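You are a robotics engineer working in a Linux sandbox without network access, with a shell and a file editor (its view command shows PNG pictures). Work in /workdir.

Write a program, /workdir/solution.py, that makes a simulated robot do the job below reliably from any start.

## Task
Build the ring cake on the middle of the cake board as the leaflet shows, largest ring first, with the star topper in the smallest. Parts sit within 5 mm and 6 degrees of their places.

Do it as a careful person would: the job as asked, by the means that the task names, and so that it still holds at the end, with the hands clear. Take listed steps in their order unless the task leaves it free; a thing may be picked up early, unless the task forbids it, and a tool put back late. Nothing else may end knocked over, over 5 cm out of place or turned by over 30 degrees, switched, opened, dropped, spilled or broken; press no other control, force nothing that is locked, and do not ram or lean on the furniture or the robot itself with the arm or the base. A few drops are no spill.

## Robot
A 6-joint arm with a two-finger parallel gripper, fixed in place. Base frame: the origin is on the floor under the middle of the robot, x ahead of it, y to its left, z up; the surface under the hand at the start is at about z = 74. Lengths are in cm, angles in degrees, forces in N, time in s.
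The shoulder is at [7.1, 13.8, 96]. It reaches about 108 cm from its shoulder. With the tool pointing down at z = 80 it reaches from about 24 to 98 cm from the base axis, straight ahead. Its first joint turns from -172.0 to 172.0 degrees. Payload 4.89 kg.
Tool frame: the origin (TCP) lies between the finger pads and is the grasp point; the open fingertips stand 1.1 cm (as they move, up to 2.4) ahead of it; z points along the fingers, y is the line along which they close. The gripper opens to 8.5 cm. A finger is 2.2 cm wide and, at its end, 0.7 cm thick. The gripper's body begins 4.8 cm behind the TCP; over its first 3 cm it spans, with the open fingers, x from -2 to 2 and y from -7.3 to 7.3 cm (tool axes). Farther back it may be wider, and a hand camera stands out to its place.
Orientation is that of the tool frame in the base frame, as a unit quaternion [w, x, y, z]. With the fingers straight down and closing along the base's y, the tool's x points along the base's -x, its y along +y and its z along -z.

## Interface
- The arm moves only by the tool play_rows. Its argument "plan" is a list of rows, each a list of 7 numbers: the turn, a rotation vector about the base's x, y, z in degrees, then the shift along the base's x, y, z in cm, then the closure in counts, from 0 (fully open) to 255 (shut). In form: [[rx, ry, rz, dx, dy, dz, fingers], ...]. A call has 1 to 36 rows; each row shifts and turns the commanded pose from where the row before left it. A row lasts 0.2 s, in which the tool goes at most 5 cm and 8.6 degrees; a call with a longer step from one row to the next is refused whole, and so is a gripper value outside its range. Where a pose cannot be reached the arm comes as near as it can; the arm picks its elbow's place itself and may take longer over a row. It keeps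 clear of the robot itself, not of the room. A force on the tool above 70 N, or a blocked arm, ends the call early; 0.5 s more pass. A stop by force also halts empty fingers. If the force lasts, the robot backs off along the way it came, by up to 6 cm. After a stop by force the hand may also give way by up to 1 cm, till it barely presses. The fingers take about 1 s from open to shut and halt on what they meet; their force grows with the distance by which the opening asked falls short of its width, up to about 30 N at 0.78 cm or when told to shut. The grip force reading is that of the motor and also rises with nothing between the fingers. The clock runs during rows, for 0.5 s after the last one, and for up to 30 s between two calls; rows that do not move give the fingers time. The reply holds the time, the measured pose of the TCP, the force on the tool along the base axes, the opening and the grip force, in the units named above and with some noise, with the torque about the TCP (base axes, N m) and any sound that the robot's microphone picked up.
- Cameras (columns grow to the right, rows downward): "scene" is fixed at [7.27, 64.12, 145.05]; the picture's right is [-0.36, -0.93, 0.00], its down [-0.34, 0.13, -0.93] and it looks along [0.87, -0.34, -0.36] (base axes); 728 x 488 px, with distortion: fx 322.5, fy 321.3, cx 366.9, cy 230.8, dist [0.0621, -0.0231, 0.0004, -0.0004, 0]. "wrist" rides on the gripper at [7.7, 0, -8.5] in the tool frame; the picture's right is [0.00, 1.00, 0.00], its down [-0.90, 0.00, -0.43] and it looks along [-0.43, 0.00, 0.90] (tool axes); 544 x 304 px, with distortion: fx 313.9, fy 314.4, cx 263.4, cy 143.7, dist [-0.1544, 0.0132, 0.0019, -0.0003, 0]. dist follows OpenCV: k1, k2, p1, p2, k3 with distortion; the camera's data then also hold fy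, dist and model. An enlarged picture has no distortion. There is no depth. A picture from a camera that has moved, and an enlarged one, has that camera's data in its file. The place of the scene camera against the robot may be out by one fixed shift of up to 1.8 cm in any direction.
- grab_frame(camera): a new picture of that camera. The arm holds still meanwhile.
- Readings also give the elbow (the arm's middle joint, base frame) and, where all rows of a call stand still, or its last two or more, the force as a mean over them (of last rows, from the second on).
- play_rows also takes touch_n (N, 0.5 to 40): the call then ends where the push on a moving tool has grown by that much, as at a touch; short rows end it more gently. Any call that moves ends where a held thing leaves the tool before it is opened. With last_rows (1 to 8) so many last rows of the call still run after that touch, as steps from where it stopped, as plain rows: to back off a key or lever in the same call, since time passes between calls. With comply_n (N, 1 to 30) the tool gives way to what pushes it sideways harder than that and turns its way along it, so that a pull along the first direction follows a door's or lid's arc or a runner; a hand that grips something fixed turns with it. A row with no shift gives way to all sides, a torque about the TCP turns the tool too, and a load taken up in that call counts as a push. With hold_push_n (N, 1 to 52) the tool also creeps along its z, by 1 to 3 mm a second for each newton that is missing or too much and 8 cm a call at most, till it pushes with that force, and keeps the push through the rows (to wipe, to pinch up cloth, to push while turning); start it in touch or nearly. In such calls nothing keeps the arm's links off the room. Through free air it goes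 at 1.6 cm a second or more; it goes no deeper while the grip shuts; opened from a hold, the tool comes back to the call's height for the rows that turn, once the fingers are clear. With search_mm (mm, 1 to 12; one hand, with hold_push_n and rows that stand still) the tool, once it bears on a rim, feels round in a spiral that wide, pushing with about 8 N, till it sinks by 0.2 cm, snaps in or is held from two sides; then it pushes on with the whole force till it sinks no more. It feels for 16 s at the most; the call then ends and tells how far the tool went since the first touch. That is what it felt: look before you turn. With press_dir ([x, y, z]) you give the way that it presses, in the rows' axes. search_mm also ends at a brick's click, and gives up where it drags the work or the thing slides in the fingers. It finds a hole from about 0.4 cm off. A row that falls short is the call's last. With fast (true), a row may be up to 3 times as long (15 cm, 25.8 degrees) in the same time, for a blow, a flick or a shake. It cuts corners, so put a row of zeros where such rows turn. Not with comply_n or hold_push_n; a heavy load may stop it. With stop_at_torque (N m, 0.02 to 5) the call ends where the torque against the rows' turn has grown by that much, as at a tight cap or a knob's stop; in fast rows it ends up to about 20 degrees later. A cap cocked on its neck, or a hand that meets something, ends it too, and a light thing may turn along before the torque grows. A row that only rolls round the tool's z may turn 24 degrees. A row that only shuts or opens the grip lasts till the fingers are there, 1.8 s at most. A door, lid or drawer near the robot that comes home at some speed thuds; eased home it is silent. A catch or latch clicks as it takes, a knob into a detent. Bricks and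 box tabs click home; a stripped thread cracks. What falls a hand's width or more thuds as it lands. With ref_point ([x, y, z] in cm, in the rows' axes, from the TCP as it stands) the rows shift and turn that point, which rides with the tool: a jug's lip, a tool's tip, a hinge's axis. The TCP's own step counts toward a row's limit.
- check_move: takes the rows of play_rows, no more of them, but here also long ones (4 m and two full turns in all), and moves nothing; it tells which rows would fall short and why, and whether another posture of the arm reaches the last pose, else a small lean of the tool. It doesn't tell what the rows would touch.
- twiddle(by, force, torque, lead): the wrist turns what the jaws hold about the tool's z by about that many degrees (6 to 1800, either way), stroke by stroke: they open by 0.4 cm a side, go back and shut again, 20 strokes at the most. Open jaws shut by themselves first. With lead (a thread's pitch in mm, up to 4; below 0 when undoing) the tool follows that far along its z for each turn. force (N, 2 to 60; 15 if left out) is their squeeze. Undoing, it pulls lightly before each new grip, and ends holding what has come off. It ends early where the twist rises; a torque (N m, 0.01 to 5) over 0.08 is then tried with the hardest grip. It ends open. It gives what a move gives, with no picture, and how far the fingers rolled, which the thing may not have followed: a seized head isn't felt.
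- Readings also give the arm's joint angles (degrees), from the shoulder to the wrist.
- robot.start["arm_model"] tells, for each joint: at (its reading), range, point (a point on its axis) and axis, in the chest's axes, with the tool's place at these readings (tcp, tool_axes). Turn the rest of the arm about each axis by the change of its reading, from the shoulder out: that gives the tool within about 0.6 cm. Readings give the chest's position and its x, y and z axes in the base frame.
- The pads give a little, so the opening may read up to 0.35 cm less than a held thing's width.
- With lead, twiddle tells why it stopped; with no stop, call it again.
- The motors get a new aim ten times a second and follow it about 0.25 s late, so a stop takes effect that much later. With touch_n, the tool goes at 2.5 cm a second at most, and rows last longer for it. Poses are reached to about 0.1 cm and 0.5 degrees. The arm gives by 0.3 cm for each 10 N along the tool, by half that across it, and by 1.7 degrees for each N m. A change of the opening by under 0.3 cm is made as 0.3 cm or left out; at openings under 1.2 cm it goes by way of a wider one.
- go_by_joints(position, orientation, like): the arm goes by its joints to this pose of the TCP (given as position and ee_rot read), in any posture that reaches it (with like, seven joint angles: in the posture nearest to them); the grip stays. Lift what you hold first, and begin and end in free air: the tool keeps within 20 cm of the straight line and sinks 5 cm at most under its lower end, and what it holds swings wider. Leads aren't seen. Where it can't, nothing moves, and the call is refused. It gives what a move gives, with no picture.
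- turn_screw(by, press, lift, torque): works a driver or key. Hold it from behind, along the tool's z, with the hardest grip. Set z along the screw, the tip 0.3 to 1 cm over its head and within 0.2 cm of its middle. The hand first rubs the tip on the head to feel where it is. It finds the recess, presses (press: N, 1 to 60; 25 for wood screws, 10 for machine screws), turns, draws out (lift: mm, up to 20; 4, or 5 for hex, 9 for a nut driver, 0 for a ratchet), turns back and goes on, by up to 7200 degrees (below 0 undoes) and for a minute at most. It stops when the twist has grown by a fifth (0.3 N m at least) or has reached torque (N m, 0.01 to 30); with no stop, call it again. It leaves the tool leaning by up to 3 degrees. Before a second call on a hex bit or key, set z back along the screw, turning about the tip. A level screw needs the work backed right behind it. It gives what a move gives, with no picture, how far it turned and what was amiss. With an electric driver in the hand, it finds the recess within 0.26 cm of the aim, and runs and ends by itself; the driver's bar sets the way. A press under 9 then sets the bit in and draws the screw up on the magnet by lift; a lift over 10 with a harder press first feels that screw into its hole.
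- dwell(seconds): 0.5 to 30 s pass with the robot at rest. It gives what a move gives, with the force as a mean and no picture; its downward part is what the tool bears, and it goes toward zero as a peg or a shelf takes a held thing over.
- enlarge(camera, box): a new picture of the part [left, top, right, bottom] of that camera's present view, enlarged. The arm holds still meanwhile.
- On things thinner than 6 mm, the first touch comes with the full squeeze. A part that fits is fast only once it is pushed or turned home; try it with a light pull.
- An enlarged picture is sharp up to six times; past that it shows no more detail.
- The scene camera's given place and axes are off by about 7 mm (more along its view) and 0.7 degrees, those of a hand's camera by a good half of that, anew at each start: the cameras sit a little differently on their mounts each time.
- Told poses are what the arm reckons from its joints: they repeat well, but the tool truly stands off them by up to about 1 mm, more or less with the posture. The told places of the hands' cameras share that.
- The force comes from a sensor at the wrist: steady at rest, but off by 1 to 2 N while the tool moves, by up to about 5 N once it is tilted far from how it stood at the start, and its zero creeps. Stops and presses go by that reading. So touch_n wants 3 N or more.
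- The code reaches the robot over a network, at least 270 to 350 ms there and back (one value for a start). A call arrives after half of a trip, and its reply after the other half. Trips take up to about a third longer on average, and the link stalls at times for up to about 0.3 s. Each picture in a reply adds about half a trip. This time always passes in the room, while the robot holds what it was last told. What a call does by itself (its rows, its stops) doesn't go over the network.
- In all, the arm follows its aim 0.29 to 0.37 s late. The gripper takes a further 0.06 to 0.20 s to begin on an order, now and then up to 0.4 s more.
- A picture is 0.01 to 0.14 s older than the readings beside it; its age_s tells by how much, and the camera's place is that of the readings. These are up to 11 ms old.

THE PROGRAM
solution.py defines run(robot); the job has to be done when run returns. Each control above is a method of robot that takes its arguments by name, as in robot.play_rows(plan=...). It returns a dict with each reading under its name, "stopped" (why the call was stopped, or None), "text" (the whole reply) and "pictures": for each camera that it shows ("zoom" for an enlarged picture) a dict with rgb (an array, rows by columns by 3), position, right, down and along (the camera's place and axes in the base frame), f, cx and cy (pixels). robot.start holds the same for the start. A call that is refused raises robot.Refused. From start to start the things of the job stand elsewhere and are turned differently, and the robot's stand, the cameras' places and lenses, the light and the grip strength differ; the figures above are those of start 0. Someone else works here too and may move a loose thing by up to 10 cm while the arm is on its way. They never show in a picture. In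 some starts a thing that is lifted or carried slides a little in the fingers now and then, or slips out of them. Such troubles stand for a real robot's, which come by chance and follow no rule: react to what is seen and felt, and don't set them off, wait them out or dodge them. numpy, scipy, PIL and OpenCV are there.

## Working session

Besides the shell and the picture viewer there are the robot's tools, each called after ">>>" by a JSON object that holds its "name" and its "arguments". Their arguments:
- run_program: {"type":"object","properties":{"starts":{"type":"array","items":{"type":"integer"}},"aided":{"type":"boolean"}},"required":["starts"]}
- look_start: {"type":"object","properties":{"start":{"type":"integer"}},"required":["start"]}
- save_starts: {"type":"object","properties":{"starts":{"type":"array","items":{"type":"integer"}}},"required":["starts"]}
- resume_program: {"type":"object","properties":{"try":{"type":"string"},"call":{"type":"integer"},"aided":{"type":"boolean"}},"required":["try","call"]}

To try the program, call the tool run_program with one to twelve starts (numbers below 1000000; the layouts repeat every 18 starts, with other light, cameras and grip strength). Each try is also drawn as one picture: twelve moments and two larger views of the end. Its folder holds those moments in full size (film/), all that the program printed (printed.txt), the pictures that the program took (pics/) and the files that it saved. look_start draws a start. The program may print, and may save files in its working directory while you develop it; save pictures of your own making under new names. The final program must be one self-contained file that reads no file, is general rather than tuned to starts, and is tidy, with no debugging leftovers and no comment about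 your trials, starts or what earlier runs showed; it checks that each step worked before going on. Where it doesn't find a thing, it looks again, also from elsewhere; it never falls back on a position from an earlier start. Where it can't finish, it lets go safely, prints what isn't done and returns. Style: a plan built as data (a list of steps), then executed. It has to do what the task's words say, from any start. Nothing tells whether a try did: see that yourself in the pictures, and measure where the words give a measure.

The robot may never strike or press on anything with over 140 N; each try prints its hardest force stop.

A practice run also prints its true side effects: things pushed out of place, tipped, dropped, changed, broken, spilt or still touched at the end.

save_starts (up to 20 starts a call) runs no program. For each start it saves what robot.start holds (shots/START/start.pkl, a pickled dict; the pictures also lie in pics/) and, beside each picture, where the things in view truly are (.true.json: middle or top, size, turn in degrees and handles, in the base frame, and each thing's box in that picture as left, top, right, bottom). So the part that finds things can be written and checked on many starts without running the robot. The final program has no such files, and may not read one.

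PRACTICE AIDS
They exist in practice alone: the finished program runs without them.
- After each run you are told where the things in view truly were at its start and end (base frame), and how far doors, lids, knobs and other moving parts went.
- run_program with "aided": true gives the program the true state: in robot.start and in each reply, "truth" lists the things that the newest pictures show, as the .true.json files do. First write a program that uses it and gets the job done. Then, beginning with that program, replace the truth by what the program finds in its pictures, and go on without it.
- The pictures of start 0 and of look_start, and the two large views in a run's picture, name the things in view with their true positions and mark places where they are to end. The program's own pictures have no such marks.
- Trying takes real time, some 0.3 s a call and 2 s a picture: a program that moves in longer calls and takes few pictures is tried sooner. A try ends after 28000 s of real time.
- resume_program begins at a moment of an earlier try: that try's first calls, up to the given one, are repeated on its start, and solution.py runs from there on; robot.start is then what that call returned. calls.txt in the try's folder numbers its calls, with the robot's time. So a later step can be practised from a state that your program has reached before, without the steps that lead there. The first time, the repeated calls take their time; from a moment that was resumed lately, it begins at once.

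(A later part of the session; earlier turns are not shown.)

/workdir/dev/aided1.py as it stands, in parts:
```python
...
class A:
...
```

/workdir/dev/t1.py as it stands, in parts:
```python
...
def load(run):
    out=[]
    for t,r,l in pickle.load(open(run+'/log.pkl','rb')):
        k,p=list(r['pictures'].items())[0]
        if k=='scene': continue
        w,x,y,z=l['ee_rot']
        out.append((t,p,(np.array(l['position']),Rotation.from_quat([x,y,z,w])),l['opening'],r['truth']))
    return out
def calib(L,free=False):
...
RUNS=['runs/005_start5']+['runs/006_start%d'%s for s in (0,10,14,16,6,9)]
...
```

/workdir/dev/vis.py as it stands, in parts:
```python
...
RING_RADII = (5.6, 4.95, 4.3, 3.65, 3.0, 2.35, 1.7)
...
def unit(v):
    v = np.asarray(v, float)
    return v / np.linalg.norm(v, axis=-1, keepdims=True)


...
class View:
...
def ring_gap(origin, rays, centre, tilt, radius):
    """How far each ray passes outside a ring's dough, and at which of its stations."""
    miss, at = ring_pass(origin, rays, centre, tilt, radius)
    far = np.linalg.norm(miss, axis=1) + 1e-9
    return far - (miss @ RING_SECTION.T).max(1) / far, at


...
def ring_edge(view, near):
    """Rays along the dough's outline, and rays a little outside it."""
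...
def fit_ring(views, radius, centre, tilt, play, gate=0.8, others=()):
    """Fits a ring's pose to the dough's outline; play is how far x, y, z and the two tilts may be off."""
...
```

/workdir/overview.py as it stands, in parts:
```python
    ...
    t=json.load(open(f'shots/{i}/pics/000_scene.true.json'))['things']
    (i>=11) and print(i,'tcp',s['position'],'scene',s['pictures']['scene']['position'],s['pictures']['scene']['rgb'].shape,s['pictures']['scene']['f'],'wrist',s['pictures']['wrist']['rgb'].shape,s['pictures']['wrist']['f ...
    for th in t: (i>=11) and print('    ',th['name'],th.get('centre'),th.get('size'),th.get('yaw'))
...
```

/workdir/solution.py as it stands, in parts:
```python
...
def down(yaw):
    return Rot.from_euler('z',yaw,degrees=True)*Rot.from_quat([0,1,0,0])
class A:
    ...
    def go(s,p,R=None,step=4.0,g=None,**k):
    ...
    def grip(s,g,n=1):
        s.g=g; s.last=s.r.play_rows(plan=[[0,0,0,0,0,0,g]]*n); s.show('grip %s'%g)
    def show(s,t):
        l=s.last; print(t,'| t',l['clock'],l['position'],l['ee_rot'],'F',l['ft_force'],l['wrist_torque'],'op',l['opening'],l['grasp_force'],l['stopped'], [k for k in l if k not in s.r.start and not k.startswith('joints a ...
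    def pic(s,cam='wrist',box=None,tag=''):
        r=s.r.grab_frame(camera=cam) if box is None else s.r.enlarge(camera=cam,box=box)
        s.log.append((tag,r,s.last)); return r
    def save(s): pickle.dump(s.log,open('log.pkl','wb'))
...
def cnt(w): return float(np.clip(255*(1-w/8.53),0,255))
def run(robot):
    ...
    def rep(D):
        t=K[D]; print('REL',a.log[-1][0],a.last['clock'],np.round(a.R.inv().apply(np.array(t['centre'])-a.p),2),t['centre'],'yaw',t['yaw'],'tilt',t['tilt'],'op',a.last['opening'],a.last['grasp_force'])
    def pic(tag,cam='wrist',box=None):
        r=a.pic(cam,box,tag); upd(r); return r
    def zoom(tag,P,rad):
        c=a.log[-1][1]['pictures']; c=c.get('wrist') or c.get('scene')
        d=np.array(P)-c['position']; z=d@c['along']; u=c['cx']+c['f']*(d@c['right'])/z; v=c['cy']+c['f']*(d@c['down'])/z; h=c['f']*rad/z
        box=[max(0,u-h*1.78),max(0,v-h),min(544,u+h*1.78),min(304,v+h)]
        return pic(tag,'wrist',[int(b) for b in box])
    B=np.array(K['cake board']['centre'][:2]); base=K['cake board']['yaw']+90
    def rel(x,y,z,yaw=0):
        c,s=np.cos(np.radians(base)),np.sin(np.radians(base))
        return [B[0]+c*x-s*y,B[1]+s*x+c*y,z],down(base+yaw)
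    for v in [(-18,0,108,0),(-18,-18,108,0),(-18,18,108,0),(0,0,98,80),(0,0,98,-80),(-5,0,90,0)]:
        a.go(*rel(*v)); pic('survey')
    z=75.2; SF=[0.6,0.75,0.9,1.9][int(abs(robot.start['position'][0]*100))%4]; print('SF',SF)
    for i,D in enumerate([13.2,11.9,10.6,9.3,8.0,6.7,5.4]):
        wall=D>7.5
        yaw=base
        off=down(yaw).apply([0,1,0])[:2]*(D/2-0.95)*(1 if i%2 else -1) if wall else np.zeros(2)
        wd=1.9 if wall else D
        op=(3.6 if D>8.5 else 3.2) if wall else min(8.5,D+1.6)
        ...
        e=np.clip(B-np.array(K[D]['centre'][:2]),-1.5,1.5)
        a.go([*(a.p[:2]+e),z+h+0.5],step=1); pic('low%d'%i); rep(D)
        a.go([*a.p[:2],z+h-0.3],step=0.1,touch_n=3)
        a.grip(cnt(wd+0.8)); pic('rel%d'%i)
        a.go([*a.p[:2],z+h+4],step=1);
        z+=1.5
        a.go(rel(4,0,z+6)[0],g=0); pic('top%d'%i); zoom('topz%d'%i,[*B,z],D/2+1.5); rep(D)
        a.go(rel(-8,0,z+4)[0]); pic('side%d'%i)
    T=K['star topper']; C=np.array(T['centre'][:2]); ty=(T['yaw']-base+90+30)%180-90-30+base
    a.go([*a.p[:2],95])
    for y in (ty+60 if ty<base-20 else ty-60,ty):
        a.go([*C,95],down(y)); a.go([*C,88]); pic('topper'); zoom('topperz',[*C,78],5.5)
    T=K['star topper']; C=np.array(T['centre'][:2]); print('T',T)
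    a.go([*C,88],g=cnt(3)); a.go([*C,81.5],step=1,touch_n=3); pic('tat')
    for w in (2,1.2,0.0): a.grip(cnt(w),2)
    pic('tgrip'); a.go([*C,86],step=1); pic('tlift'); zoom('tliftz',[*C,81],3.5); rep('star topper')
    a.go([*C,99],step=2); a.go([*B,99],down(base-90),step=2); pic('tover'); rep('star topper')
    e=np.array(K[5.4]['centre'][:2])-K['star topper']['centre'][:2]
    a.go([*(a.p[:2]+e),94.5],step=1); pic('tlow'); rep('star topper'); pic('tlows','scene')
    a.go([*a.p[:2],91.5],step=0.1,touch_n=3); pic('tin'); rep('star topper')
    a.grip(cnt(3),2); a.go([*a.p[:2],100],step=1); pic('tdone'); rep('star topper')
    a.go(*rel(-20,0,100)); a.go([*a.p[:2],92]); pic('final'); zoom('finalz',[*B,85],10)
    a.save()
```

View /workdir/pics/m.png

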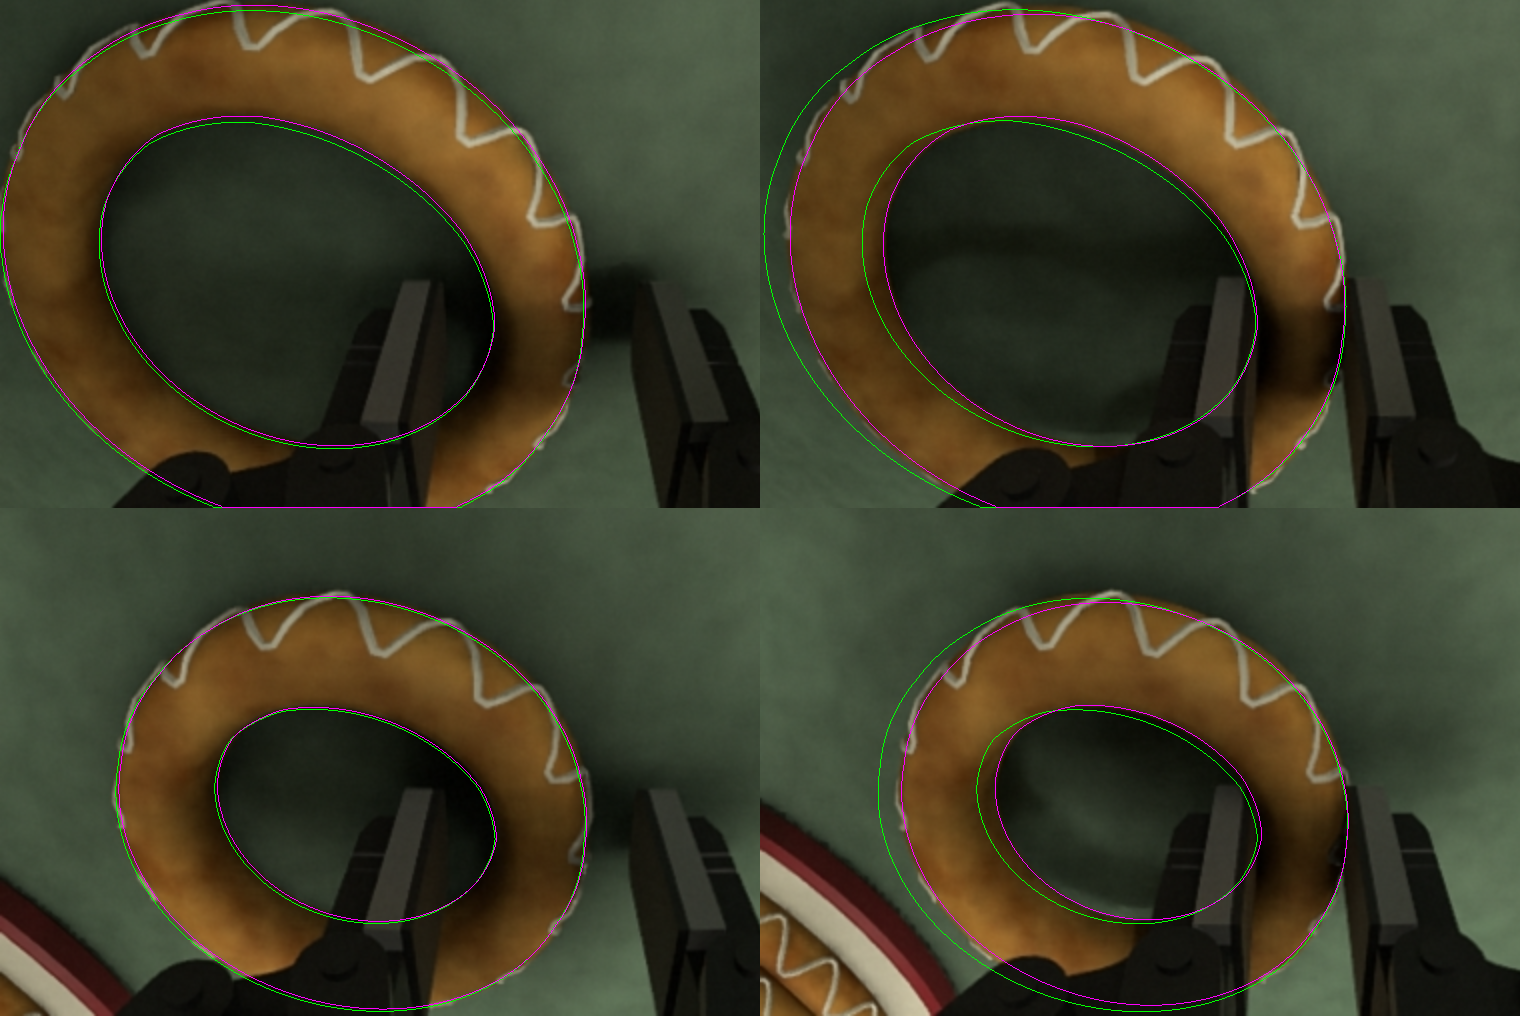

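View /workdir/start0/pics/000_scene.png

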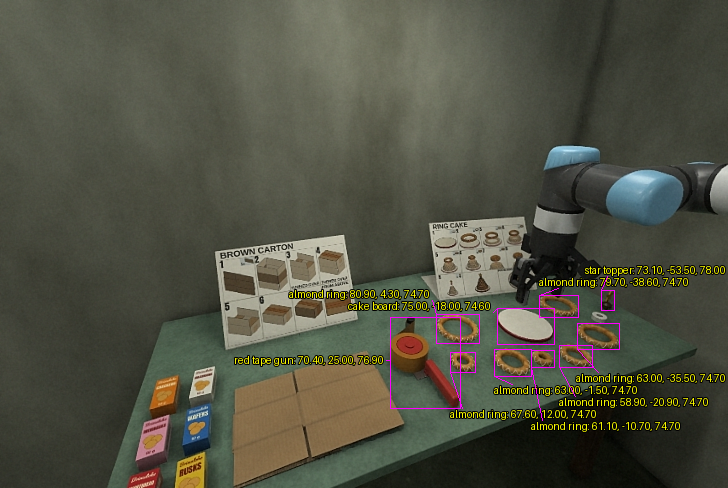

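```bash
cd /workdir; cat > dev/t5.py <<'E'
import sys; sys.path.insert(0,'dev')
from t1 import *
np.set_printoptions(precision=2,suppress=True,linewidth=200)
DS=[13.2,11.9,10.6,9.3,8.0,6.7,5.4]; I=Rotation.identity()
for run in RUNS[3:6]:
  L=load(run); x,cast,B,sd,_=calib(L); print(run,x[:6])
  for t,p,tool,op,T in L:
    if t[:-1] in('at','lift','over','low','rel') and t[-1] in '0135':
        k=int(t[-1]); v=View(p,tool,op,x[:6],cast)
        tr=min([a for a in T if a['name']=='almond ring'],key=lambda a: abs(max(a['size'])-DS[k]))
        C=np.array(tr['centre'])
        c,tl,cov,b=fit_ring([v],RING_RADII[k],C,I,[1,1,.5,5,5])
        print(t,'tcp',tool[0],'truth',C,tr['size'],tr.get('tilt'),tr.get('yaw'),'fit',c,tl.as_rotvec(degrees=True),round(cov,2),round(b,2))
E
python dev/t5.py
```

```text
runs/006_start14 [-0.48 -0.22  0.36  0.02  0.34  0.49]
at0 tcp [75.86  6.11 76.84] truth [75.3 11.7 74.7] [13.2, 13.2, 1.5] 0 3.0 fit [75.36 11.67 74.79] [ 0.12 -0.13  0.  ] 0.8 -0.0
lift0 tcp [75.91  6.12 78.75] truth [75.4 11.7 76.7] [13.2, 13.2, 1.5] 0 3.0 fit [75.47 11.76 76.32] [-1.91 -3.12  0.  ] 0.8 0.03
over0 tcp [ 71.69 -13.02  80.02] truth [71.2 -7.4 77.9] [13.2, 13.2, 1.5] 0 3.0 fit [71.26 -7.39 77.57] [-1.89 -2.96  0.  ] 0.8 0.02
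low0 tcp [ 71.59 -13.    78.53] truth [71.1 -7.4 76.4] [13.2, 13.2, 1.5] 0 3.0 fit [71.18 -7.33 75.98] [-1.63 -3.64  0.  ] 0.8 0.05
rel0 tcp [ 71.59 -13.01  78.02] truth [71.1 -7.4 75.9] [13.2, 13.2, 1.5] 0 3.0 fit [71.06 -7.45 75.98] [0.14 0.03 0.  ] 0.8 -0.02
at1 tcp [ 73.05 -21.52  76.76] truth [ 73.5 -26.5  74.7] [11.9, 11.9, 1.5] 0 31.0 fit [ 73.53 -26.51  74.74] [ 0.15 -0.09  0.  ] 0.83 0.01
lift1 tcp [ 73.02 -21.45  78.86] truth [ 73.5 -26.4  76.8] [11.9, 11.9, 1.5] 0 32.0 fit [ 73.8  -26.4   76.32] [ 2.03 -3.56  0.  ] 0.83 0.05
over1 tcp [70.55 -2.45 81.56] truth [71.1 -7.4 79.5] [11.9, 11.9, 1.5] 0 32.0 fit [71.35 -7.35 79.02] [ 1.14 -2.79  0.  ] 0.7 0.02
low1 tcp [70.54 -2.48 79.97] truth [71.1 -7.4 78. ] [11.9, 11.9, 1.5] 0 32.0 fit [71.24 -7.39 77.45] [ 2.63 -1.6   0.  ] 0.47 0.04
rel1 tcp [70.52 -2.44 79.45] truth [71.1 -7.4 77.4] [11.9, 11.9, 1.5] 0 32.0 fit [70.86 -7.26 77.27] [1.16 4.78 0.  ] 0.57 0.07
at3 tcp [57.58 12.17 76.73] truth [58.   8.5 74.7] [9.3, 9.3, 1.5] 0 93.0 fit [58.05  8.48 74.75] [0.47 0.2  0.  ] 0.87 0.01
lift3 tcp [57.57 12.2  78.83] truth [58.   8.6 76.8] [9.3, 9.3, 1.5] 0 93.0 fit [58.32  8.68 76.34] [ 1.17 -2.06  0.  ] 0.83 0.03
over3 tcp [70.73 -3.72 84.53] truth [71.2 -7.3 82.6] [9.3, 9.3, 1.5] 0 93.0 fit [71.56 -7.27 82.05] [ 1.42 -2.77  0.  ] 0.63 0.01
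low3 tcp [70.65 -3.74 83.02] truth [71.1 -7.4 81. ] [9.3, 9.3, 1.5] 0 93.0 fit [70.63 -6.57 81.17] [-7.89  1.8   0.  ] 0.47 -0.0
rel3 tcp [70.66 -3.75 82.42] truth [71.1 -7.4 80.4] [9.3, 9.3, 1.5] 0 93.0 fit [71.15 -7.44 80.37] [ 0.61 -0.61  0.  ] 0.73 0.03
at5 tcp [52.63 17.28 76.11] truth [52.6 17.3 74.7] [6.7, 6.7, 1.5] 0 176.0 fit [52.66 17.29 74.77] [0.41 0.32 0.  ] 1.0 0.01
lift5 tcp [52.58 17.27 78.08] truth [52.6 17.3 76.7] [6.7, 6.7, 1.5] 0 176.0 fit [52.88 17.34 76.35] [-0.48 -2.43  0.  ] 0.93 0.02
over5 tcp [71.12 -7.5  86.78] truth [71.1 -7.5 85.4] [6.7, 6.7, 1.5] 0 176.0 fit [70.5  -7.46 85.58] [-4.16 -9.    0.  ] 0.47 0.01
low5 tcp [71.31 -7.38 85.4 ] truth [71.3 -7.4 84. ] [6.7, 6.7, 1.5] 0 176.0 fit [71.72 -7.33 83.6 ] [ 0.29 -1.69  0.  ] 0.77 0.01
rel5 tcp [71.31 -7.39 84.81] truth [71.3 -7.4 83.4] [6.7, 6.7, 1.5] 0 176.0 fit [71.42 -7.34 83.31] [0.08 0.21 0.  ] 0.97 0.04
runs/006_start16 [-0.3  -0.17  1.01  0.12  0.18 -0.11]
at0 tcp [75.6   2.15 76.79] truth [75.6  7.8 74.7] [13.2, 13.2, 1.5] 0 6.0 fit [75.54  7.88 74.78] [-0.11 -0.13  0.  ] 0.8 0.0
lift0 tcp [75.61  2.13 78.78] truth [75.5  7.7 76.7] [13.2, 13.2, 1.5] 0 7.0 fit [75.61  7.75 76.35] [-1.07 -3.01  0.  ] 0.8 0.04
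over0 tcp [ 70.72 -18.    79.98] truth [ 70.6 -12.4  77.9] [13.2, 13.2, 1.5] 0 7.0 fit [ 70.7  -12.34  77.53] [-0.98 -2.94  0.  ] 0.8 0.03
low0 tcp [ 70.86 -17.76  78.56] truth [ 70.7 -12.2  76.5] [13.2, 13.2, 1.5] 0 7.0 fit [ 70.82 -12.17  76.02] [-1.16 -2.97  0.  ] 0.77 0.07
rel0 tcp [ 70.87 -17.78  78.  ] truth [ 70.8 -12.2  75.9] [13.2, 13.2, 1.5] 0 7.0 fit [ 70.67 -12.18  75.96] [ 0.07 -0.26  0.  ] 0.77 -0.01
at1 tcp [ 73.52 -26.35  76.86] truth [ 73.5 -31.4  74.7] [11.9, 11.9, 1.5] 0 24.0 fit [ 73.42 -31.37  74.7 ] [ 0.29 -0.34  0.  ] 0.8 0.01
lift1 tcp [ 73.49 -26.41  78.78] truth [ 73.5 -31.4  76.6] [11.9, 11.9, 1.5] 0 24.0 fit [ 73.68 -31.39  76.12] [ 1.71 -3.58  0.  ] 0.8 0.05
over1 tcp [70.74 -7.35 81.48] truth [ 70.7 -12.4  79.4] [11.9, 11.9, 1.5] 0 24.0 fit [ 70.89 -12.31  78.9 ] [ 1.22 -3.32  0.  ] 0.7 0.03
low1 tcp [70.77 -7.19 80.01] truth [ 70.8 -12.2  77.9] [11.9, 11.9, 1.5] 0 24.0 fit [ 70.92 -12.15  77.29] [ 1.52 -1.39  0.  ] 0.37 0.04
rel1 tcp [70.74 -7.22 79.57] truth [ 70.7 -12.2  77.4] [11.9, 11.9, 1.5] 0 24.0 fit [ 70.39 -11.67  77.29] [-2.04  6.56  0.  ] 0.5 0.04
at3 tcp [61.72  6.56 76.87] truth [61.8  2.9 74.7] [9.3, 9.3, 1.5] 0 86.0 fit [61.78  2.93 74.7 ] [0.48 0.1  0.  ] 0.87 0.01
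lift3 tcp [61.82  6.58 78.81] truth [61.9  2.9 76.7] [9.3, 9.3, 1.5] 0 86.0 fit [62.16  2.96 76.17] [ 1.13 -2.25  0.  ] 0.77 0.04
over3 tcp [70.71 -8.61 84.5 ] truth [ 70.8 -12.3  82.4] [9.3, 9.3, 1.5] 0 86.0 fit [ 71.06 -12.23  81.86] [ 1.64 -3.34  0.  ] 0.7 0.02
low3 tcp [70.64 -8.61 82.98] truth [ 70.7 -12.3  80.9] [9.3, 9.3, 1.5] 0 86.0 fit [ 71.05 -12.27  80.2 ] [ 0.61 -2.99  0.  ] 0.7 0.06
rel3 tcp [70.6  -8.57 82.53] truth [ 70.7 -12.3  80.4] [9.3, 9.3, 1.5] 0 86.0 fit [ 70.65 -12.24  80.44] [0.36 0.14 0.  ] 0.83 0.01
at5 tcp [59.58 17.32 76.2 ] truth [59.6 17.3 74.7] [6.7, 6.7, 1.5] 0 147.0 fit [59.57 17.35 74.71] [0.24 0.52 0.  ] 1.0 0.02
lift5 tcp [59.58 17.28 78.04] truth [59.6 17.2 76.5] [6.7, 6.7, 1.5] 0 147.0 fit [59.78 17.3  76.19] [ 0.49 -1.75  0.  ] 0.9 0.03
over5 tcp [ 70.82 -12.35  86.85] truth [ 70.8 -12.4  85.3] [6.7, 6.7, 1.5] 0 147.0 fit [ 71.09 -12.26  84.92] [-0.87 -1.41  0.  ] 0.67 0.02
low5 tcp [ 70.76 -12.22  85.34] truth [ 70.8 -12.2  83.9] [6.7, 6.7, 1.5] 0 147.0 fit [ 71.1  -12.2   83.38] [-0.12 -2.52  0.  ] 0.9 0.04
rel5 tcp [ 70.76 -12.22  84.96] truth [ 70.8 -12.2  83.4] [6.7, 6.7, 1.5] 0 147.0 fit [ 70.7  -12.23  83.5 ] [1.1  0.74 0.  ] 0.93 -0.02
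runs/006_start6 [ 0.18 -0.33 -0.25  0.05  0.25 -0.07]
at0 tcp [83.98  4.94 76.72] truth [83.8 10.6 74.7] [13.2, 13.2, 1.5] 0 1.0 fit [83.79 10.59 74.77] [ 0.03 -0.31  0.  ] 0.83 -0.0
lift0 tcp [83.98  4.93 78.83] truth [83.8 10.6 76.8] [13.2, 13.2, 1.5] 0 0.0 fit [83.92 10.62 76.53] [-1.43 -2.63  0.  ] 0.8 0.02
over0 tcp [ 79.2  -17.6   80.02] truth [ 79.  -11.9  78. ] [13.2, 13.2, 1.5] 0 0.0 fit [ 79.15 -11.91  77.67] [-1.53 -2.83  0.  ] 0.8 0.02
low0 tcp [ 79.35 -17.54  78.47] truth [ 79.1 -11.9  76.5] [13.2, 13.2, 1.5] 0 0.0 fit [ 79.27 -11.88  76.01] [-1.75 -3.18  0.  ] 0.8 0.06
rel0 tcp [ 79.3  -17.59  77.93] truth [ 79.1 -12.   75.9] [13.2, 13.2, 1.5] 0 0.0 fit [ 79.1  -11.96  75.94] [ 0.08 -0.46  0.  ] 0.87 -0.01
at1 tcp [ 83.33 -26.49  76.8 ] truth [ 83.5 -31.5  74.7] [11.9, 11.9, 1.5] 0 31.0 fit [ 83.52 -31.48  74.73] [ 0.23 -0.14  0.  ] 0.87 0.01
lift1 tcp [ 83.24 -26.51  78.85] truth [ 83.4 -31.5  76.8] [11.9, 11.9, 1.5] 0 31.0 fit [ 83.59 -31.49  76.45] [ 2.12 -2.66  0.  ] 0.77 0.04
over1 tcp [78.98 -6.88 81.5 ] truth [ 79.1 -11.9  79.5] [11.9, 11.9, 1.5] 0 31.0 fit [ 79.31 -11.86  79.12] [ 1.46 -2.08  0.  ] 0.7 0.02
low1 tcp [78.96 -6.89 80.  ] truth [ 79.1 -11.9  78. ] [11.9, 11.9, 1.5] 0 31.0 fit [ 78.88 -11.81  77.53] [8.64 0.53 0.  ] 0.43 0.04
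rel1 tcp [78.99 -6.89 79.44] truth [ 79.1 -11.8  77.4] [11.9, 11.9, 1.5] 0 31.0 fit [ 79.02 -11.82  77.18] [2.44 2.38 0.  ] 0.6 0.07
at3 tcp [65.26  8.63 76.8 ] truth [65.4  4.9 74.7] [9.3, 9.3, 1.5] 0 89.0 fit [65.41  4.89 74.74] [ 0.34 -0.02  0.  ] 0.87 0.0
lift3 tcp [65.24  8.62 78.81] truth [65.4  5.  76.7] [9.3, 9.3, 1.5] 0 90.0 fit [65.63  5.04 76.39] [ 0.99 -1.46  0.  ] 0.77 0.02
over3 tcp [79.01 -8.28 84.51] truth [ 79.2 -11.9  82.5] [9.3, 9.3, 1.5] 0 90.0 fit [ 79.44 -11.93  82.02] [ 1.88 -2.51  0.  ] 0.63 0.01
low3 tcp [78.83 -8.2  83.  ] truth [ 79.  -11.9  81. ] [9.3, 9.3, 1.5] 0 90.0 fit [ 78.92 -11.76  80.55] [1.47 6.22 0.  ] 0.43 0.04
rel3 tcp [78.82 -8.21 82.46] truth [ 78.9 -11.9  80.4] [9.3, 9.3, 1.5] 0 91.0 fit [ 78.93 -11.86  80.42] [ 0.57 -0.12  0.  ] 0.77 0.03
at5 tcp [65.03 16.07 76.15] truth [65.  16.  74.7] [6.7, 6.7, 1.5] 0 88.0 fit [64.98 16.05 74.77] [0.45 1.07 0.  ] 1.0 0.01
lift5 tcp [64.99 15.93 78.05] truth [64.9 15.9 76.6] [6.7, 6.7, 1.5] 0 88.0 fit [65.06 15.92 76.36] [ 0.76 -1.18  0.  ] 0.9 0.02
over5 tcp [ 79.28 -11.88  86.8 ] truth [ 79.2 -11.9  85.4] [6.7, 6.7, 1.5] 1 88.0 fit [ 79.   -11.73  85.29] [-3.94 -5.72  0.  ] 0.53 -0.01
low5 tcp [ 79.22 -11.77  85.23] truth [ 79.1 -11.8  83.8] [6.7, 6.7, 1.5] 1 88.0 fit [ 79.55 -11.76  83.33] [ 0.52 -2.58  0.  ] 0.9 0.03
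rel5 tcp [ 79.2  -11.75  84.85] truth [ 79.1 -11.8  83.4] [6.7, 6.7, 1.5] 0 88.0 fit [ 79.19 -11.77  83.35] [0.31 0.39 0.  ] 0.87 0.04
```

```bash
cd /workdir; cat > dev/t6.py <<'E'
import sys; sys.path.insert(0,'dev')
from t1 import *
np.set_printoptions(precision=3,suppress=True,linewidth=200)
DS=[13.2,11.9,10.6,9.3,8.0,6.7,5.4]; I=Rotation.identity()
for run in RUNS[1:]:
  L=load(run); x,cast,B,sd,_=calib(L); print(run)
  raw=[l for t,r,l in pickle.load(open(run+'/log.pkl','rb')) if 'scene' not in r['pictures']]
  for (t,p,tool,op,T),l in zip(L,raw):
    if t[:-1] in('at','lift') and t[-1] in '0356':
        k=int(t[-1]); v=View(p,tool,op,x[:6],cast)
        tr=min([a for a in T if a['name']=='almond ring'],key=lambda a: abs(max(a['size'])-DS[k]))
        C=np.array(tr['centre']); C[:2]+=x[6:8]-B[:2]
        if t[0]=='a': C[2]=74.75; z0=tool[0][2]
        else: C[2]=74.75+tool[0][2]-z0
        rays,out=ring_edge(v,C); A=tool[1].as_matrix()
        def gap(q,r):
            S=A@np.diag([1/q[2],1/q[3],1])@A.T; c=C+A@np.r_[q[:2],0]
            return ring_gap(S@(v.origin-c),unit(r@S.T),np.zeros(3),I,RING_RADII[k])[0]
        q=np.array([0,0,1,1.])
        for gate in(.7,.4,.2):
            g=gap(q,rays); ok=(abs(g)<gate)&(gap(q,out)-g>.05)
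            f=least_squares(lambda q:gap(q,rays[ok]),q,loss='cauchy',f_scale=.06); q=f.x
        if t[0]=='l': print(t,'ring in tool',(C-tool[0])@A,'shift,scale',q,'sd %.3f'%np.median(abs(f.fun)),ok.sum(),'op',op,'F',l['grasp_force'])
E
python dev/t6.py
```

```text
runs/006_start0
lift0 ring in tool [-0.215  5.633  2.026] shift,scale [ 0.102 -0.297  0.997  0.94 ] sd 0.022 1362 op 1.63 F 15.7
lift3 ring in tool [-0.06  -3.579  2.065] shift,scale [0.057 0.178 1.004 0.93 ] sd 0.035 982 op 1.79 F 17.5
lift5 ring in tool [-0.031  0.044  1.37 ] shift,scale [0.154 0.035 0.991 0.942] sd 0.025 803 op 6.21 F 6.6
lift6 ring in tool [-0.029 -0.03   1.65 ] shift,scale [ 0.037 -0.003  1.001  0.931] sd 0.032 556 op 5.04 F 10.2
runs/006_start10
lift0 ring in tool [0.06  5.693 2.029] shift,scale [ 0.011 -0.402  1.003  0.938] sd 0.035 1364 op 1.69 F 22.5
lift3 ring in tool [ 0.06  -3.684  2.003] shift,scale [0.094 0.455 0.996 0.896] sd 0.038 875 op 1.72 F 25.0
lift5 ring in tool [-0.165 -0.014  1.399] shift,scale [0.143 0.064 0.987 0.922] sd 0.039 763 op 6.29 F 14.8
lift6 ring in tool [-0.04   0.025  1.67 ] shift,scale [-0.004  0.019  1.014  0.939] sd 0.034 526 op 5.07 F 14.6
runs/006_start14
lift0 ring in tool [-0.152  5.627  2.057] shift,scale [ 0.1   -0.291  1.005  0.946] sd 0.022 1408 op 1.75 F 13.0
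lift3 ring in tool [-0.152 -3.622  1.962] shift,scale [0.065 0.207 0.998 0.941] sd 0.029 918 op 1.82 F 15.6
lift5 ring in tool [-0.104  0.032  1.361] shift,scale [ 0.073 -0.038  1.004  0.945] sd 0.024 760 op 6.27 F 7.4
lift6 ring in tool [-0.103  0.064  1.73 ] shift,scale [ 0.079 -0.063  1.008  0.948] sd 0.024 537 op 5.08 F 9.4
runs/006_start16
lift0 ring in tool [0.192 5.644 2.007] shift,scale [-0.11  -0.331  1.     0.953] sd 0.028 1332 op 1.72 F 12.3
lift3 ring in tool [ 0.024 -3.627  2.106] shift,scale [-0.05   0.208  0.996  0.938] sd 0.031 962 op 1.8 F 16.3
lift5 ring in tool [ 0.078 -0.018  1.45 ] shift,scale [0.032 0.037 0.994 0.94 ] sd 0.023 803 op 6.32 F 10.1
lift6 ring in tool [0.061 0.014 1.6  ] shift,scale [0.054 0.011 0.992 0.95 ] sd 0.021 552 op 5.08 F 10.3
runs/006_start6
lift0 ring in tool [-0.099  5.666  1.97 ] shift,scale [ 0.043 -0.234  1.004  0.958] sd 0.022 1371 op 1.79 F 11.3
lift3 ring in tool [-0.097 -3.626  2.057] shift,scale [0.058 0.191 0.995 0.956] sd 0.028 862 op 1.82 F 11.3
lift5 ring in tool [ 0.02  -0.036  1.4  ] shift,scale [0.119 0.055 0.998 0.958] sd 0.028 739 op 6.38 F 7.4
lift6 ring in tool [-0.053 -0.016  1.63 ] shift,scale [0.074 0.064 1.    0.959] sd 0.022 497 op 5.05 F 6.7
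runs/006_start9
lift0 ring in tool [0.134 5.627 2.138] shift,scale [-0.096 -0.295  1.011  0.951] sd 0.026 1339 op 1.44 F 12.1
lift3 ring in tool [ 0.048 -3.598  2.08 ] shift,scale [0.011 0.328 0.996 0.908] sd 0.038 886 op 1.75 F 21.0
lift5 ring in tool [-0.069  0.118  1.4  ] shift,scale [ 0.066 -0.024  0.996  0.938] sd 0.028 720 op 6.19 F 8.3
lift6 ring in tool [-0.058  0.034  1.69 ] shift,scale [0.028 0.063 1.005 0.935] sd 0.027 486 op 4.9 F 8.7
```

```bash
cd /workdir; cat > dev/t7.py <<'E'
import sys; sys.path.insert(0,'dev')
from t1 import *
L=load(RUNS[3]); ims=[]
for t,p,tool,op,T in L:
    if t in('topperz','tgrip','tliftz','tover','tlow','tdone','finalz','topz6'):
        im=np.clip(p['rgb'][...,::-1]*1.5,0,255).astype(np.uint8); im=cv2.resize(im,(544,304)); cv2.putText(im,t,(5,20),0,.7,(255,255,255)); ims.append(im)
        print(t,[ (a['centre'],a['size'],a['yaw'],a['tilt']) for a in T if 'topper' in a['name']])
cv2.imwrite('pics/m.png',np.vstack([np.hstack(ims[i:i+3]) for i in (0,3,6)]))
import glob
for s in range(18):
    d=pickle.load(open('shots/%d/start.pkl'%s,'rb')); m=d['arm_model']
    print(s,d['position'],d['chest position'],d['joint angles'][0],np.round(d['pictures']['scene']['position']))
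print(m)
E
python dev/t7.py
```

```text
topz6 [([62.8, -43.9, 78.0], [4.6, 3.2, 8.0], 120.0, 0), ([64.5, -35.2, 74.8], [4.2, 4.2, 1.6], 0.0, 0)]
topperz [([62.8, -43.9, 78.0], [4.6, 3.2, 8.0], 120.0, 0), ([64.5, -35.2, 74.8], [4.2, 4.2, 1.6], 0.0, 0)]
topperz [([62.8, -43.9, 78.0], [4.6, 3.2, 8.0], 120.0, 0), ([64.5, -35.2, 74.8], [4.2, 4.2, 1.6], 0.0, 0)]
tgrip [([62.8, -43.8, 78.0], [4.6, 3.2, 8.0], 120.0, 0), ([64.5, -35.2, 74.8], [4.2, 4.2, 1.6], 0.0, 0)]
tliftz [([62.8, -43.8, 82.6], [4.6, 3.2, 8.0], 120.0, 0), ([64.5, -35.2, 74.8], [4.2, 4.2, 1.6], 0.0, 0)]
tover [([71.1, -7.3, 95.6], [4.6, 3.2, 8.0], 96.0, 0), ([64.5, -35.2, 74.8], [4.2, 4.2, 1.6], 0.0, 0)]
tlow [([71.3, -7.4, 91.1], [4.6, 3.2, 8.0], 96.0, 0), ([64.5, -35.2, 74.8], [4.2, 4.2, 1.6], 0.0, 0)]
tdone [([71.3, -7.4, 88.5], [4.6, 3.2, 8.0], 96.0, 0), ([64.5, -35.2, 74.8], [4.2, 4.2, 1.6], 0.0, 0)]
finalz [([71.3, -7.4, 88.5], [4.6, 3.2, 8.0], 96.0, 0), ([64.5, -35.2, 74.8], [4.2, 4.2, 1.6], 0.0, 0)]
0 [50.05, 10.06, 107.09] [-0.01, 0.01, 96.0] -4.4 [  7.  64. 145.]
1 [50.28, -9.12, 101.66] [0.01, -0.01, 96.0] -28.9 [ 24. -65. 144.]
2 [44.85, -37.62, 98.61] [0.0, 0.01, 95.99] -58.4 [ 41.  48. 129.]
3 [30.97, -41.19, 105.53] [-0.01, -0.0, 96.0] -74.9 [  6. -64. 128.]
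4 [44.53, -7.3, 100.9] [-0.01, 0.0, 95.99] -30.6 [ 41.  63. 129.]
5 [50.15, -15.42, 106.83] [0.0, 0.01, 96.0] -35.9 [ 41. -49. 128.]
6 [30.0, -39.57, 106.61] [0.01, 0.02, 96.01] -75.6 [ 23.  63. 129.]
7 [31.62, -48.42, 104.8] [-0.0, 0.0, 96.02] -76.3 [ 40.  48. 129.]
8 [36.38, -45.45, 100.52] [0.0, -0.0, 96.0] -70.4 [ 41.  48. 129.]
9 [56.01, 0.14, 103.08] [0.0, 0.02, 95.99] -15.3 [  7.  64. 128.]
10 [-9.73, -76.96, 106.65] [0.0, -0.0, 95.99] -111.4 [  6. -65. 144.]
11 [60.54, -13.05, 104.95] [0.0, -0.01, 96.0] -27.3 [ 39.  48. 144.]
12 [56.07, -0.25, 105.28] [0.0, 0.01, 96.01] -15.8 [  7. -49. 129.]
13 [54.14, 14.45, 101.15] [-0.01, 0.0, 96.02] 1.2 [ 40. -48. 128.]
14 [35.3, -46.48, 98.11] [-0.0, 0.01, 96.02] -71.9 [ 23.  63. 128.]
15 [59.54, -8.0, 105.22] [-0.0, -0.01, 95.99] -22.8 [  7.  63. 130.]
16 [29.32, -33.88, 100.73] [0.0, -0.01, 96.02] -74.5 [ 41.  64. 144.]
17 [56.07, 19.92, 108.06] [0.0, 0.01, 96.0] 7.3 [ 24. -49. 129.]
{'at': [7.29, 4.69, 0.0, 94.23, 98.89, 90.01, 7.31], 'range': [[-170.0, 170.0], [-95.0, 112.0], [0.0, 0.0], [2.0, 164.0], [-66.0, 273.0], [-170.0, 170.0], [-175.0, 175.0]], 'point': [[6.0, 0.0, 0.0], [4.25, 13.69, 0.0], [4.25, 13.69, 0.0], [9.36, 1.14, 42.36], [47.77, 6.05, 36.28], [46.16, 18.65, 36.28], [56.07, 19.92, 26.28]], 'axis': [[0.0, 0.0, 1.0], [-0.127, 0.9919, 0.0], [0.0, 0.0, 0.0], [-0.127, 0.9919, 0.0], [0.127, -0.9919, 0.0], [-0.9919, -0.127, 0.0004], [-0.0004, -0.0003, -1.0]], 'slides': [False, False, False, False, False, False, False], 'tcp': [56.06, 19.91, 12.07], 'tool_axes': [[-1.0, 0.0003, 0.0004], [0.0003, 1.0, -0.0003], [-0.0004, -0.0003, -1.0]]}
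```

View /workdir/pics/m.png

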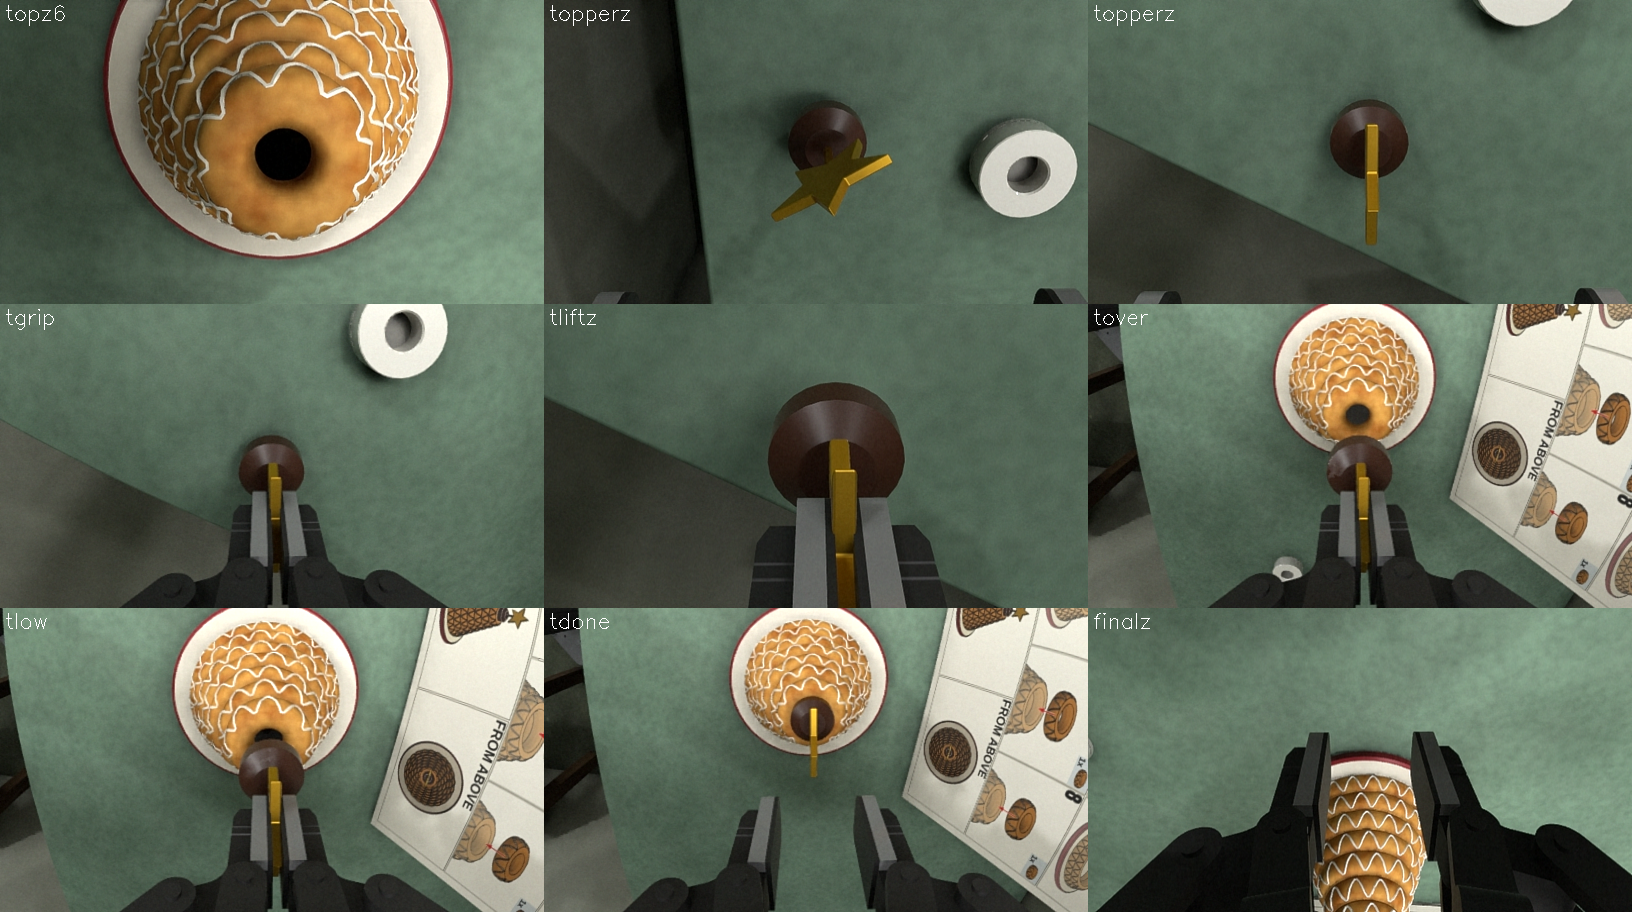

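```bash
cd /workdir; cp solution.py dev/aided2.py; python - <<'E'
s=open('dev/aided2.py').read()
i=s.index("    for v in [(-18,0,108,0)")
s=s[:i].replace("print(t,'| t'","if t[:2]=='gr': print(t,'| t'").replace(",l['position'],l['ee_rot'],'F',l['ft_force'],l['wrist_torque']","")+'''
    T=K['star topper']; C=np.array(T['centre'][:2])
    for v in [(-18,0,108,0),(-18,-18,108,0),(-18,18,108,0),(0,0,98,80),(0,0,98,-80),(-5,0,90,0)]:
        a.go(*rel(*v)); pic('survey')
    a.go([*a.p[:2],100])
    for dy in (90,0):
        ty=(T['yaw']+dy-base+90)%180-90+base
        R=down(ty)*Rot.from_euler('y',-35,degrees=True)
        cam=np.r_[C,78]-R.apply([-0.55,0,0.83])*22*0-R.apply([-0.25,0,0.97])*24
        p=cam-R.apply([7.7,0,-8.5])
        a.go([*p[:2],100],R); a.go(p); pic('tside'); zoom('tsidez',[*C,78],4.8); a.go([*p[:2],100])
    D=13.2; C=np.array(K[D]['centre'][:2]); off=down(base).apply([0,1,0])[:2]*5.62
    a.go([*(C+off),100],down(base),g=cnt(3.4)); a.go([*(C+off),80])
    for w in (1.76,1.71,1.66,1.6):
        pic('pre0'); C=np.array(K[D]['centre'][:2])
        a.go([*(C+off),76.7],step=1)
        for x in (2.7,2.2,w): a.grip(cnt(x),2)
        a.go([*(C+off),80],step=1); pic('lift0'); rep(D)
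        a.go([*(C+off+[-4,0]),80],step=3); a.go([*(C+off),80],step=3); pic('lift0'); rep(D)
        a.go([*(C+off),76.7],step=.5,touch_n=3); a.grip(cnt(3.4),2); pic('at0'); a.go([*(C+off),80],step=1)
    C=np.array(T['centre'][:2]); ty=(T['yaw']-base+90)%180-90+base
    a.go([*a.p[:2],92]); a.go([*C,92],down(ty),g=cnt(3)); a.go([*C,81],step=1); a.grip(255,3); a.go([*C,87],step=1); a.grip(cnt(3),3); a.go([*C,92]); pic('fell'); print(K['star topper'])
    a.save()
'''
open('solution.py','w').write(s)
E
```

```text
(no output)
```

>>> {"name": "run_program", "arguments": {"starts": [14], "aided": true}}

```text
start 14: the program crashed; ended at 0 s after 0 calls; force stops 0; side effects: none; picture: runs/007_start14/film.png
truly, at the start (base frame, cm): cake board middle [71.1, -7.4, 74.6], turned -84.0 degrees; almond ring middle [75.3, 11.7, 74.7], turned 3.0 degrees; almond ring middle [73.5, -26.5, 74.7], turned 31.0 degrees; almond ring middle [58.0, -25.5, 74.7], turned 62.0 degrees; almond ring middle [58.0, 8.5, 74.7], turned 93.0 degrees; almond ring middle [54.4, -11.0, 74.7], turned 125.0 degrees; almond ring middle [52.6, 17.3, 74.7], turned 176.0 degrees; almond ring middle [53.0, -1.2, 74.7], turned -173.0 degrees; star topper middle [62.8, -43.9, 78.0], turned 120.0 degrees; topper rest middle [64.5, -35.2, 74.8], turned 0.0 degrees
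truly, at the end (base frame, cm): cake board middle [71.1, -7.4, 74.6], turned -84.0 degrees; almond ring middle [75.3, 11.7, 74.7], turned 3.0 degrees; almond ring middle [73.5, -26.5, 74.7], turned 31.0 degrees; almond ring middle [58.0, -25.5, 74.7], turned 62.0 degrees; almond ring middle [58.0, 8.5, 74.7], turned 93.0 degrees; almond ring middle [54.4, -11.0, 74.7], turned 125.0 degrees; almond ring middle [52.6, 17.3, 74.7], turned 176.0 degrees; almond ring middle [53.0, -1.2, 74.7], turned -173.0 degrees; star topper middle [62.8, -43.9, 78.0], turned 120.0 degrees; topper rest middle [64.5, -35.2, 74.8], turned 0.0 degrees
Traceback (most recent call last):
  File "solution.py", line 25
    l=s.last; if t[:2]=='gr': print(t,'| t',l['clock'],'op',l['opening'],l['grasp_force'],l['stopped'], [k for k in l if k not in s.r.start and not k.startswith('joints al')])
              ^^
SyntaxError: invalid syntax
```

```bash
cd /workdir; sed -i "s/l=s.last; if t\[:2\]=='gr': print/l=s.last; t[:2]=='gr' and print/" solution.py; python -m py_compile solution.py && echo ok
```

```text
ok
```

>>> {"name": "run_program", "arguments": {"starts": [14], "aided": true}}

```text
start 14: the program ran to its end; ended at 141 s after 89 calls; force stops 0; side effects: rc star on the floor; picture: runs/008_start14/film.png
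truly, at the start (base frame, cm): cake board middle [71.1, -7.4, 74.6], turned -84.0 degrees; almond ring middle [75.3, 11.7, 74.7], turned 3.0 degrees; almond ring middle [73.5, -26.5, 74.7], turned 31.0 degrees; almond ring middle [58.0, -25.5, 74.7], turned 62.0 degrees; almond ring middle [58.0, 8.5, 74.7], turned 93.0 degrees; almond ring middle [54.4, -11.0, 74.7], turned 125.0 degrees; almond ring middle [52.6, 17.3, 74.7], turned 176.0 degrees; almond ring middle [53.0, -1.2, 74.7], turned -173.0 degrees; star topper middle [62.8, -43.9, 78.0], turned 120.0 degrees; topper rest middle [64.5, -35.2, 74.8], turned 0.0 degrees
truly, at the end (base frame, cm): cake board middle [71.1, -7.4, 74.6], turned -84.0 degrees; almond ring middle [74.9, 12.0, 74.7], turned -1.0 degrees; almond ring middle [73.5, -26.5, 74.7], turned 31.0 degrees; almond ring middle [58.0, -25.5, 74.7], turned 62.0 degrees; almond ring middle [58.0, 8.5, 74.7], turned 93.0 degrees; almond ring middle [54.4, -11.0, 74.7], turned 125.0 degrees; almond ring middle [52.6, 17.3, 74.7], turned 176.0 degrees; almond ring middle [53.0, -1.2, 74.7], turned -173.0 degrees; star topper middle [76.4, -54.7, 1.1], turned 135.0 degrees; topper rest middle [64.5, -35.2, 74.8], turned 0.0 degrees
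truly, parts that move: brown carton back top flap turns from 90 (shut) to 0 (open) degrees: 0 at the start, 0 to 0 on the way, 0 at the end; brown carton back wall turns from 90 (shut) to 0 (open) degrees: 178 at the start, 178 to 178 on the way, 178 at the end; brown carton back bottom flap turns from 90 (shut) to 0 (open) degrees: 0 at the start, 0 to 0 on the way, 0 at the end
grip 174.28487690504102 | t 48.9 op 2.71 0.1 None ['mean force']
grip 189.232121922626 | t 50.5 op 2.21 0.1 None ['mean force']
grip 202.38569753810083 | t 52.1 op 1.85 2.0 None ['mean force']
REL lift0 53.5 [ 0.01 -5.34  4.61] [75.2, 12.0, 74.8] yaw 2.0 tilt 0 op 1.72 0.0
REL lift0 56.8 [ 0.04 -5.32  5.27] [75.2, 12.0, 74.7] yaw 2.0 tilt 0 op 1.72 0.1
grip 153.35873388042202 | t 61.5 op 3.4 0.1 None ['mean force']
grip 174.28487690504102 | t 67.5 op 2.71 0.1 None ['mean force']
grip 189.232121922626 | t 69.1 op 2.21 0.1 None ['mean force']
grip 203.88042203985933 | t 70.7 op 1.82 1.9 None ['mean force']
REL lift0 72.5 [ 0.19 -5.52  5.29] [75.0, 12.0, 74.7] yaw 0.0 tilt 0 op 1.72 0.0
REL lift0 75.8 [ 0.19 -5.52  5.31] [75.0, 12.0, 74.7] yaw 0.0 tilt 0 op 1.72 0.0
grip 153.35873388042202 | t 80.6 op 3.4 0.1 None ['mean force']
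grip 174.28487690504102 | t 86.6 op 2.67 0.0 None ['mean force']
grip 189.232121922626 | t 88.2 op 2.21 0.0 None ['mean force']
grip 205.37514654161782 | t 90.6 op 1.75 3.9 None ['mean force']
REL lift0 93.2 [ 0.02 -5.27  5.2 ] [74.9, 12.3, 74.8] yaw 0.0 tilt 0 op 1.65 0.0
REL lift0 96.5 [ 0.05 -5.42  5.31] [74.9, 12.2, 74.7] yaw 0.0 tilt 0 op 1.65 0.0
grip 153.35873388042202 | t 101.3 op 3.43 0.1 None ['mean force']
grip 174.28487690504102 | t 107.3 op 2.77 0.1 None ['mean force']
grip 189.232121922626 | t 108.9 op 2.24 0.1 None ['mean force']
grip 207.16881594372802 | t 110.6 op 1.75 5.7 None ['mean force']
REL lift0 112.4 [ 0.09 -5.6   2.34] [74.8, 12.1, 77.6] yaw -1.0 tilt 3 op 1.72 4.8
REL lift0 115.6 [ 0.06 -5.63  2.36] [74.8, 12.1, 77.6] yaw -1.0 tilt 3 op 1.72 4.8
grip 153.35873388042202 | t 120.5 op 3.4 0.1 None ['mean force']
grip 255 | t 134.6 op 0.4 18.5 None ['mean force']
grip 165.31652989449003 | t 138.8 op 3.0 0.1 None ['mean force', 'heard']
{'name': 'star topper', 'centre': [76.4, -54.7, 1.1], 'size': [4.6, 3.2, 8.0], 'yaw': 135.0, 'tilt': 103, 'foot_top_z': [-1.7, 4.0]}
```

```bash
cd /workdir; cat > dev/t7.py <<'E'
import sys; sys.path.insert(0,'dev')
from t1 import *
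L=load('runs/008_start14'); ims=[]
for t,p,tool,op,T in L:
    if t in('tside','tsidez'):
        im=np.clip(p['rgb'][...,::-1]*1.5,0,255).astype(np.uint8); im=cv2.resize(im,(816,456)); ims.append(im)
cv2.imwrite('pics/m.png',np.vstack([np.hstack(ims[i:i+2]) for i in (0,2)]))
E
python dev/t7.py
```

```text
(no output)
```

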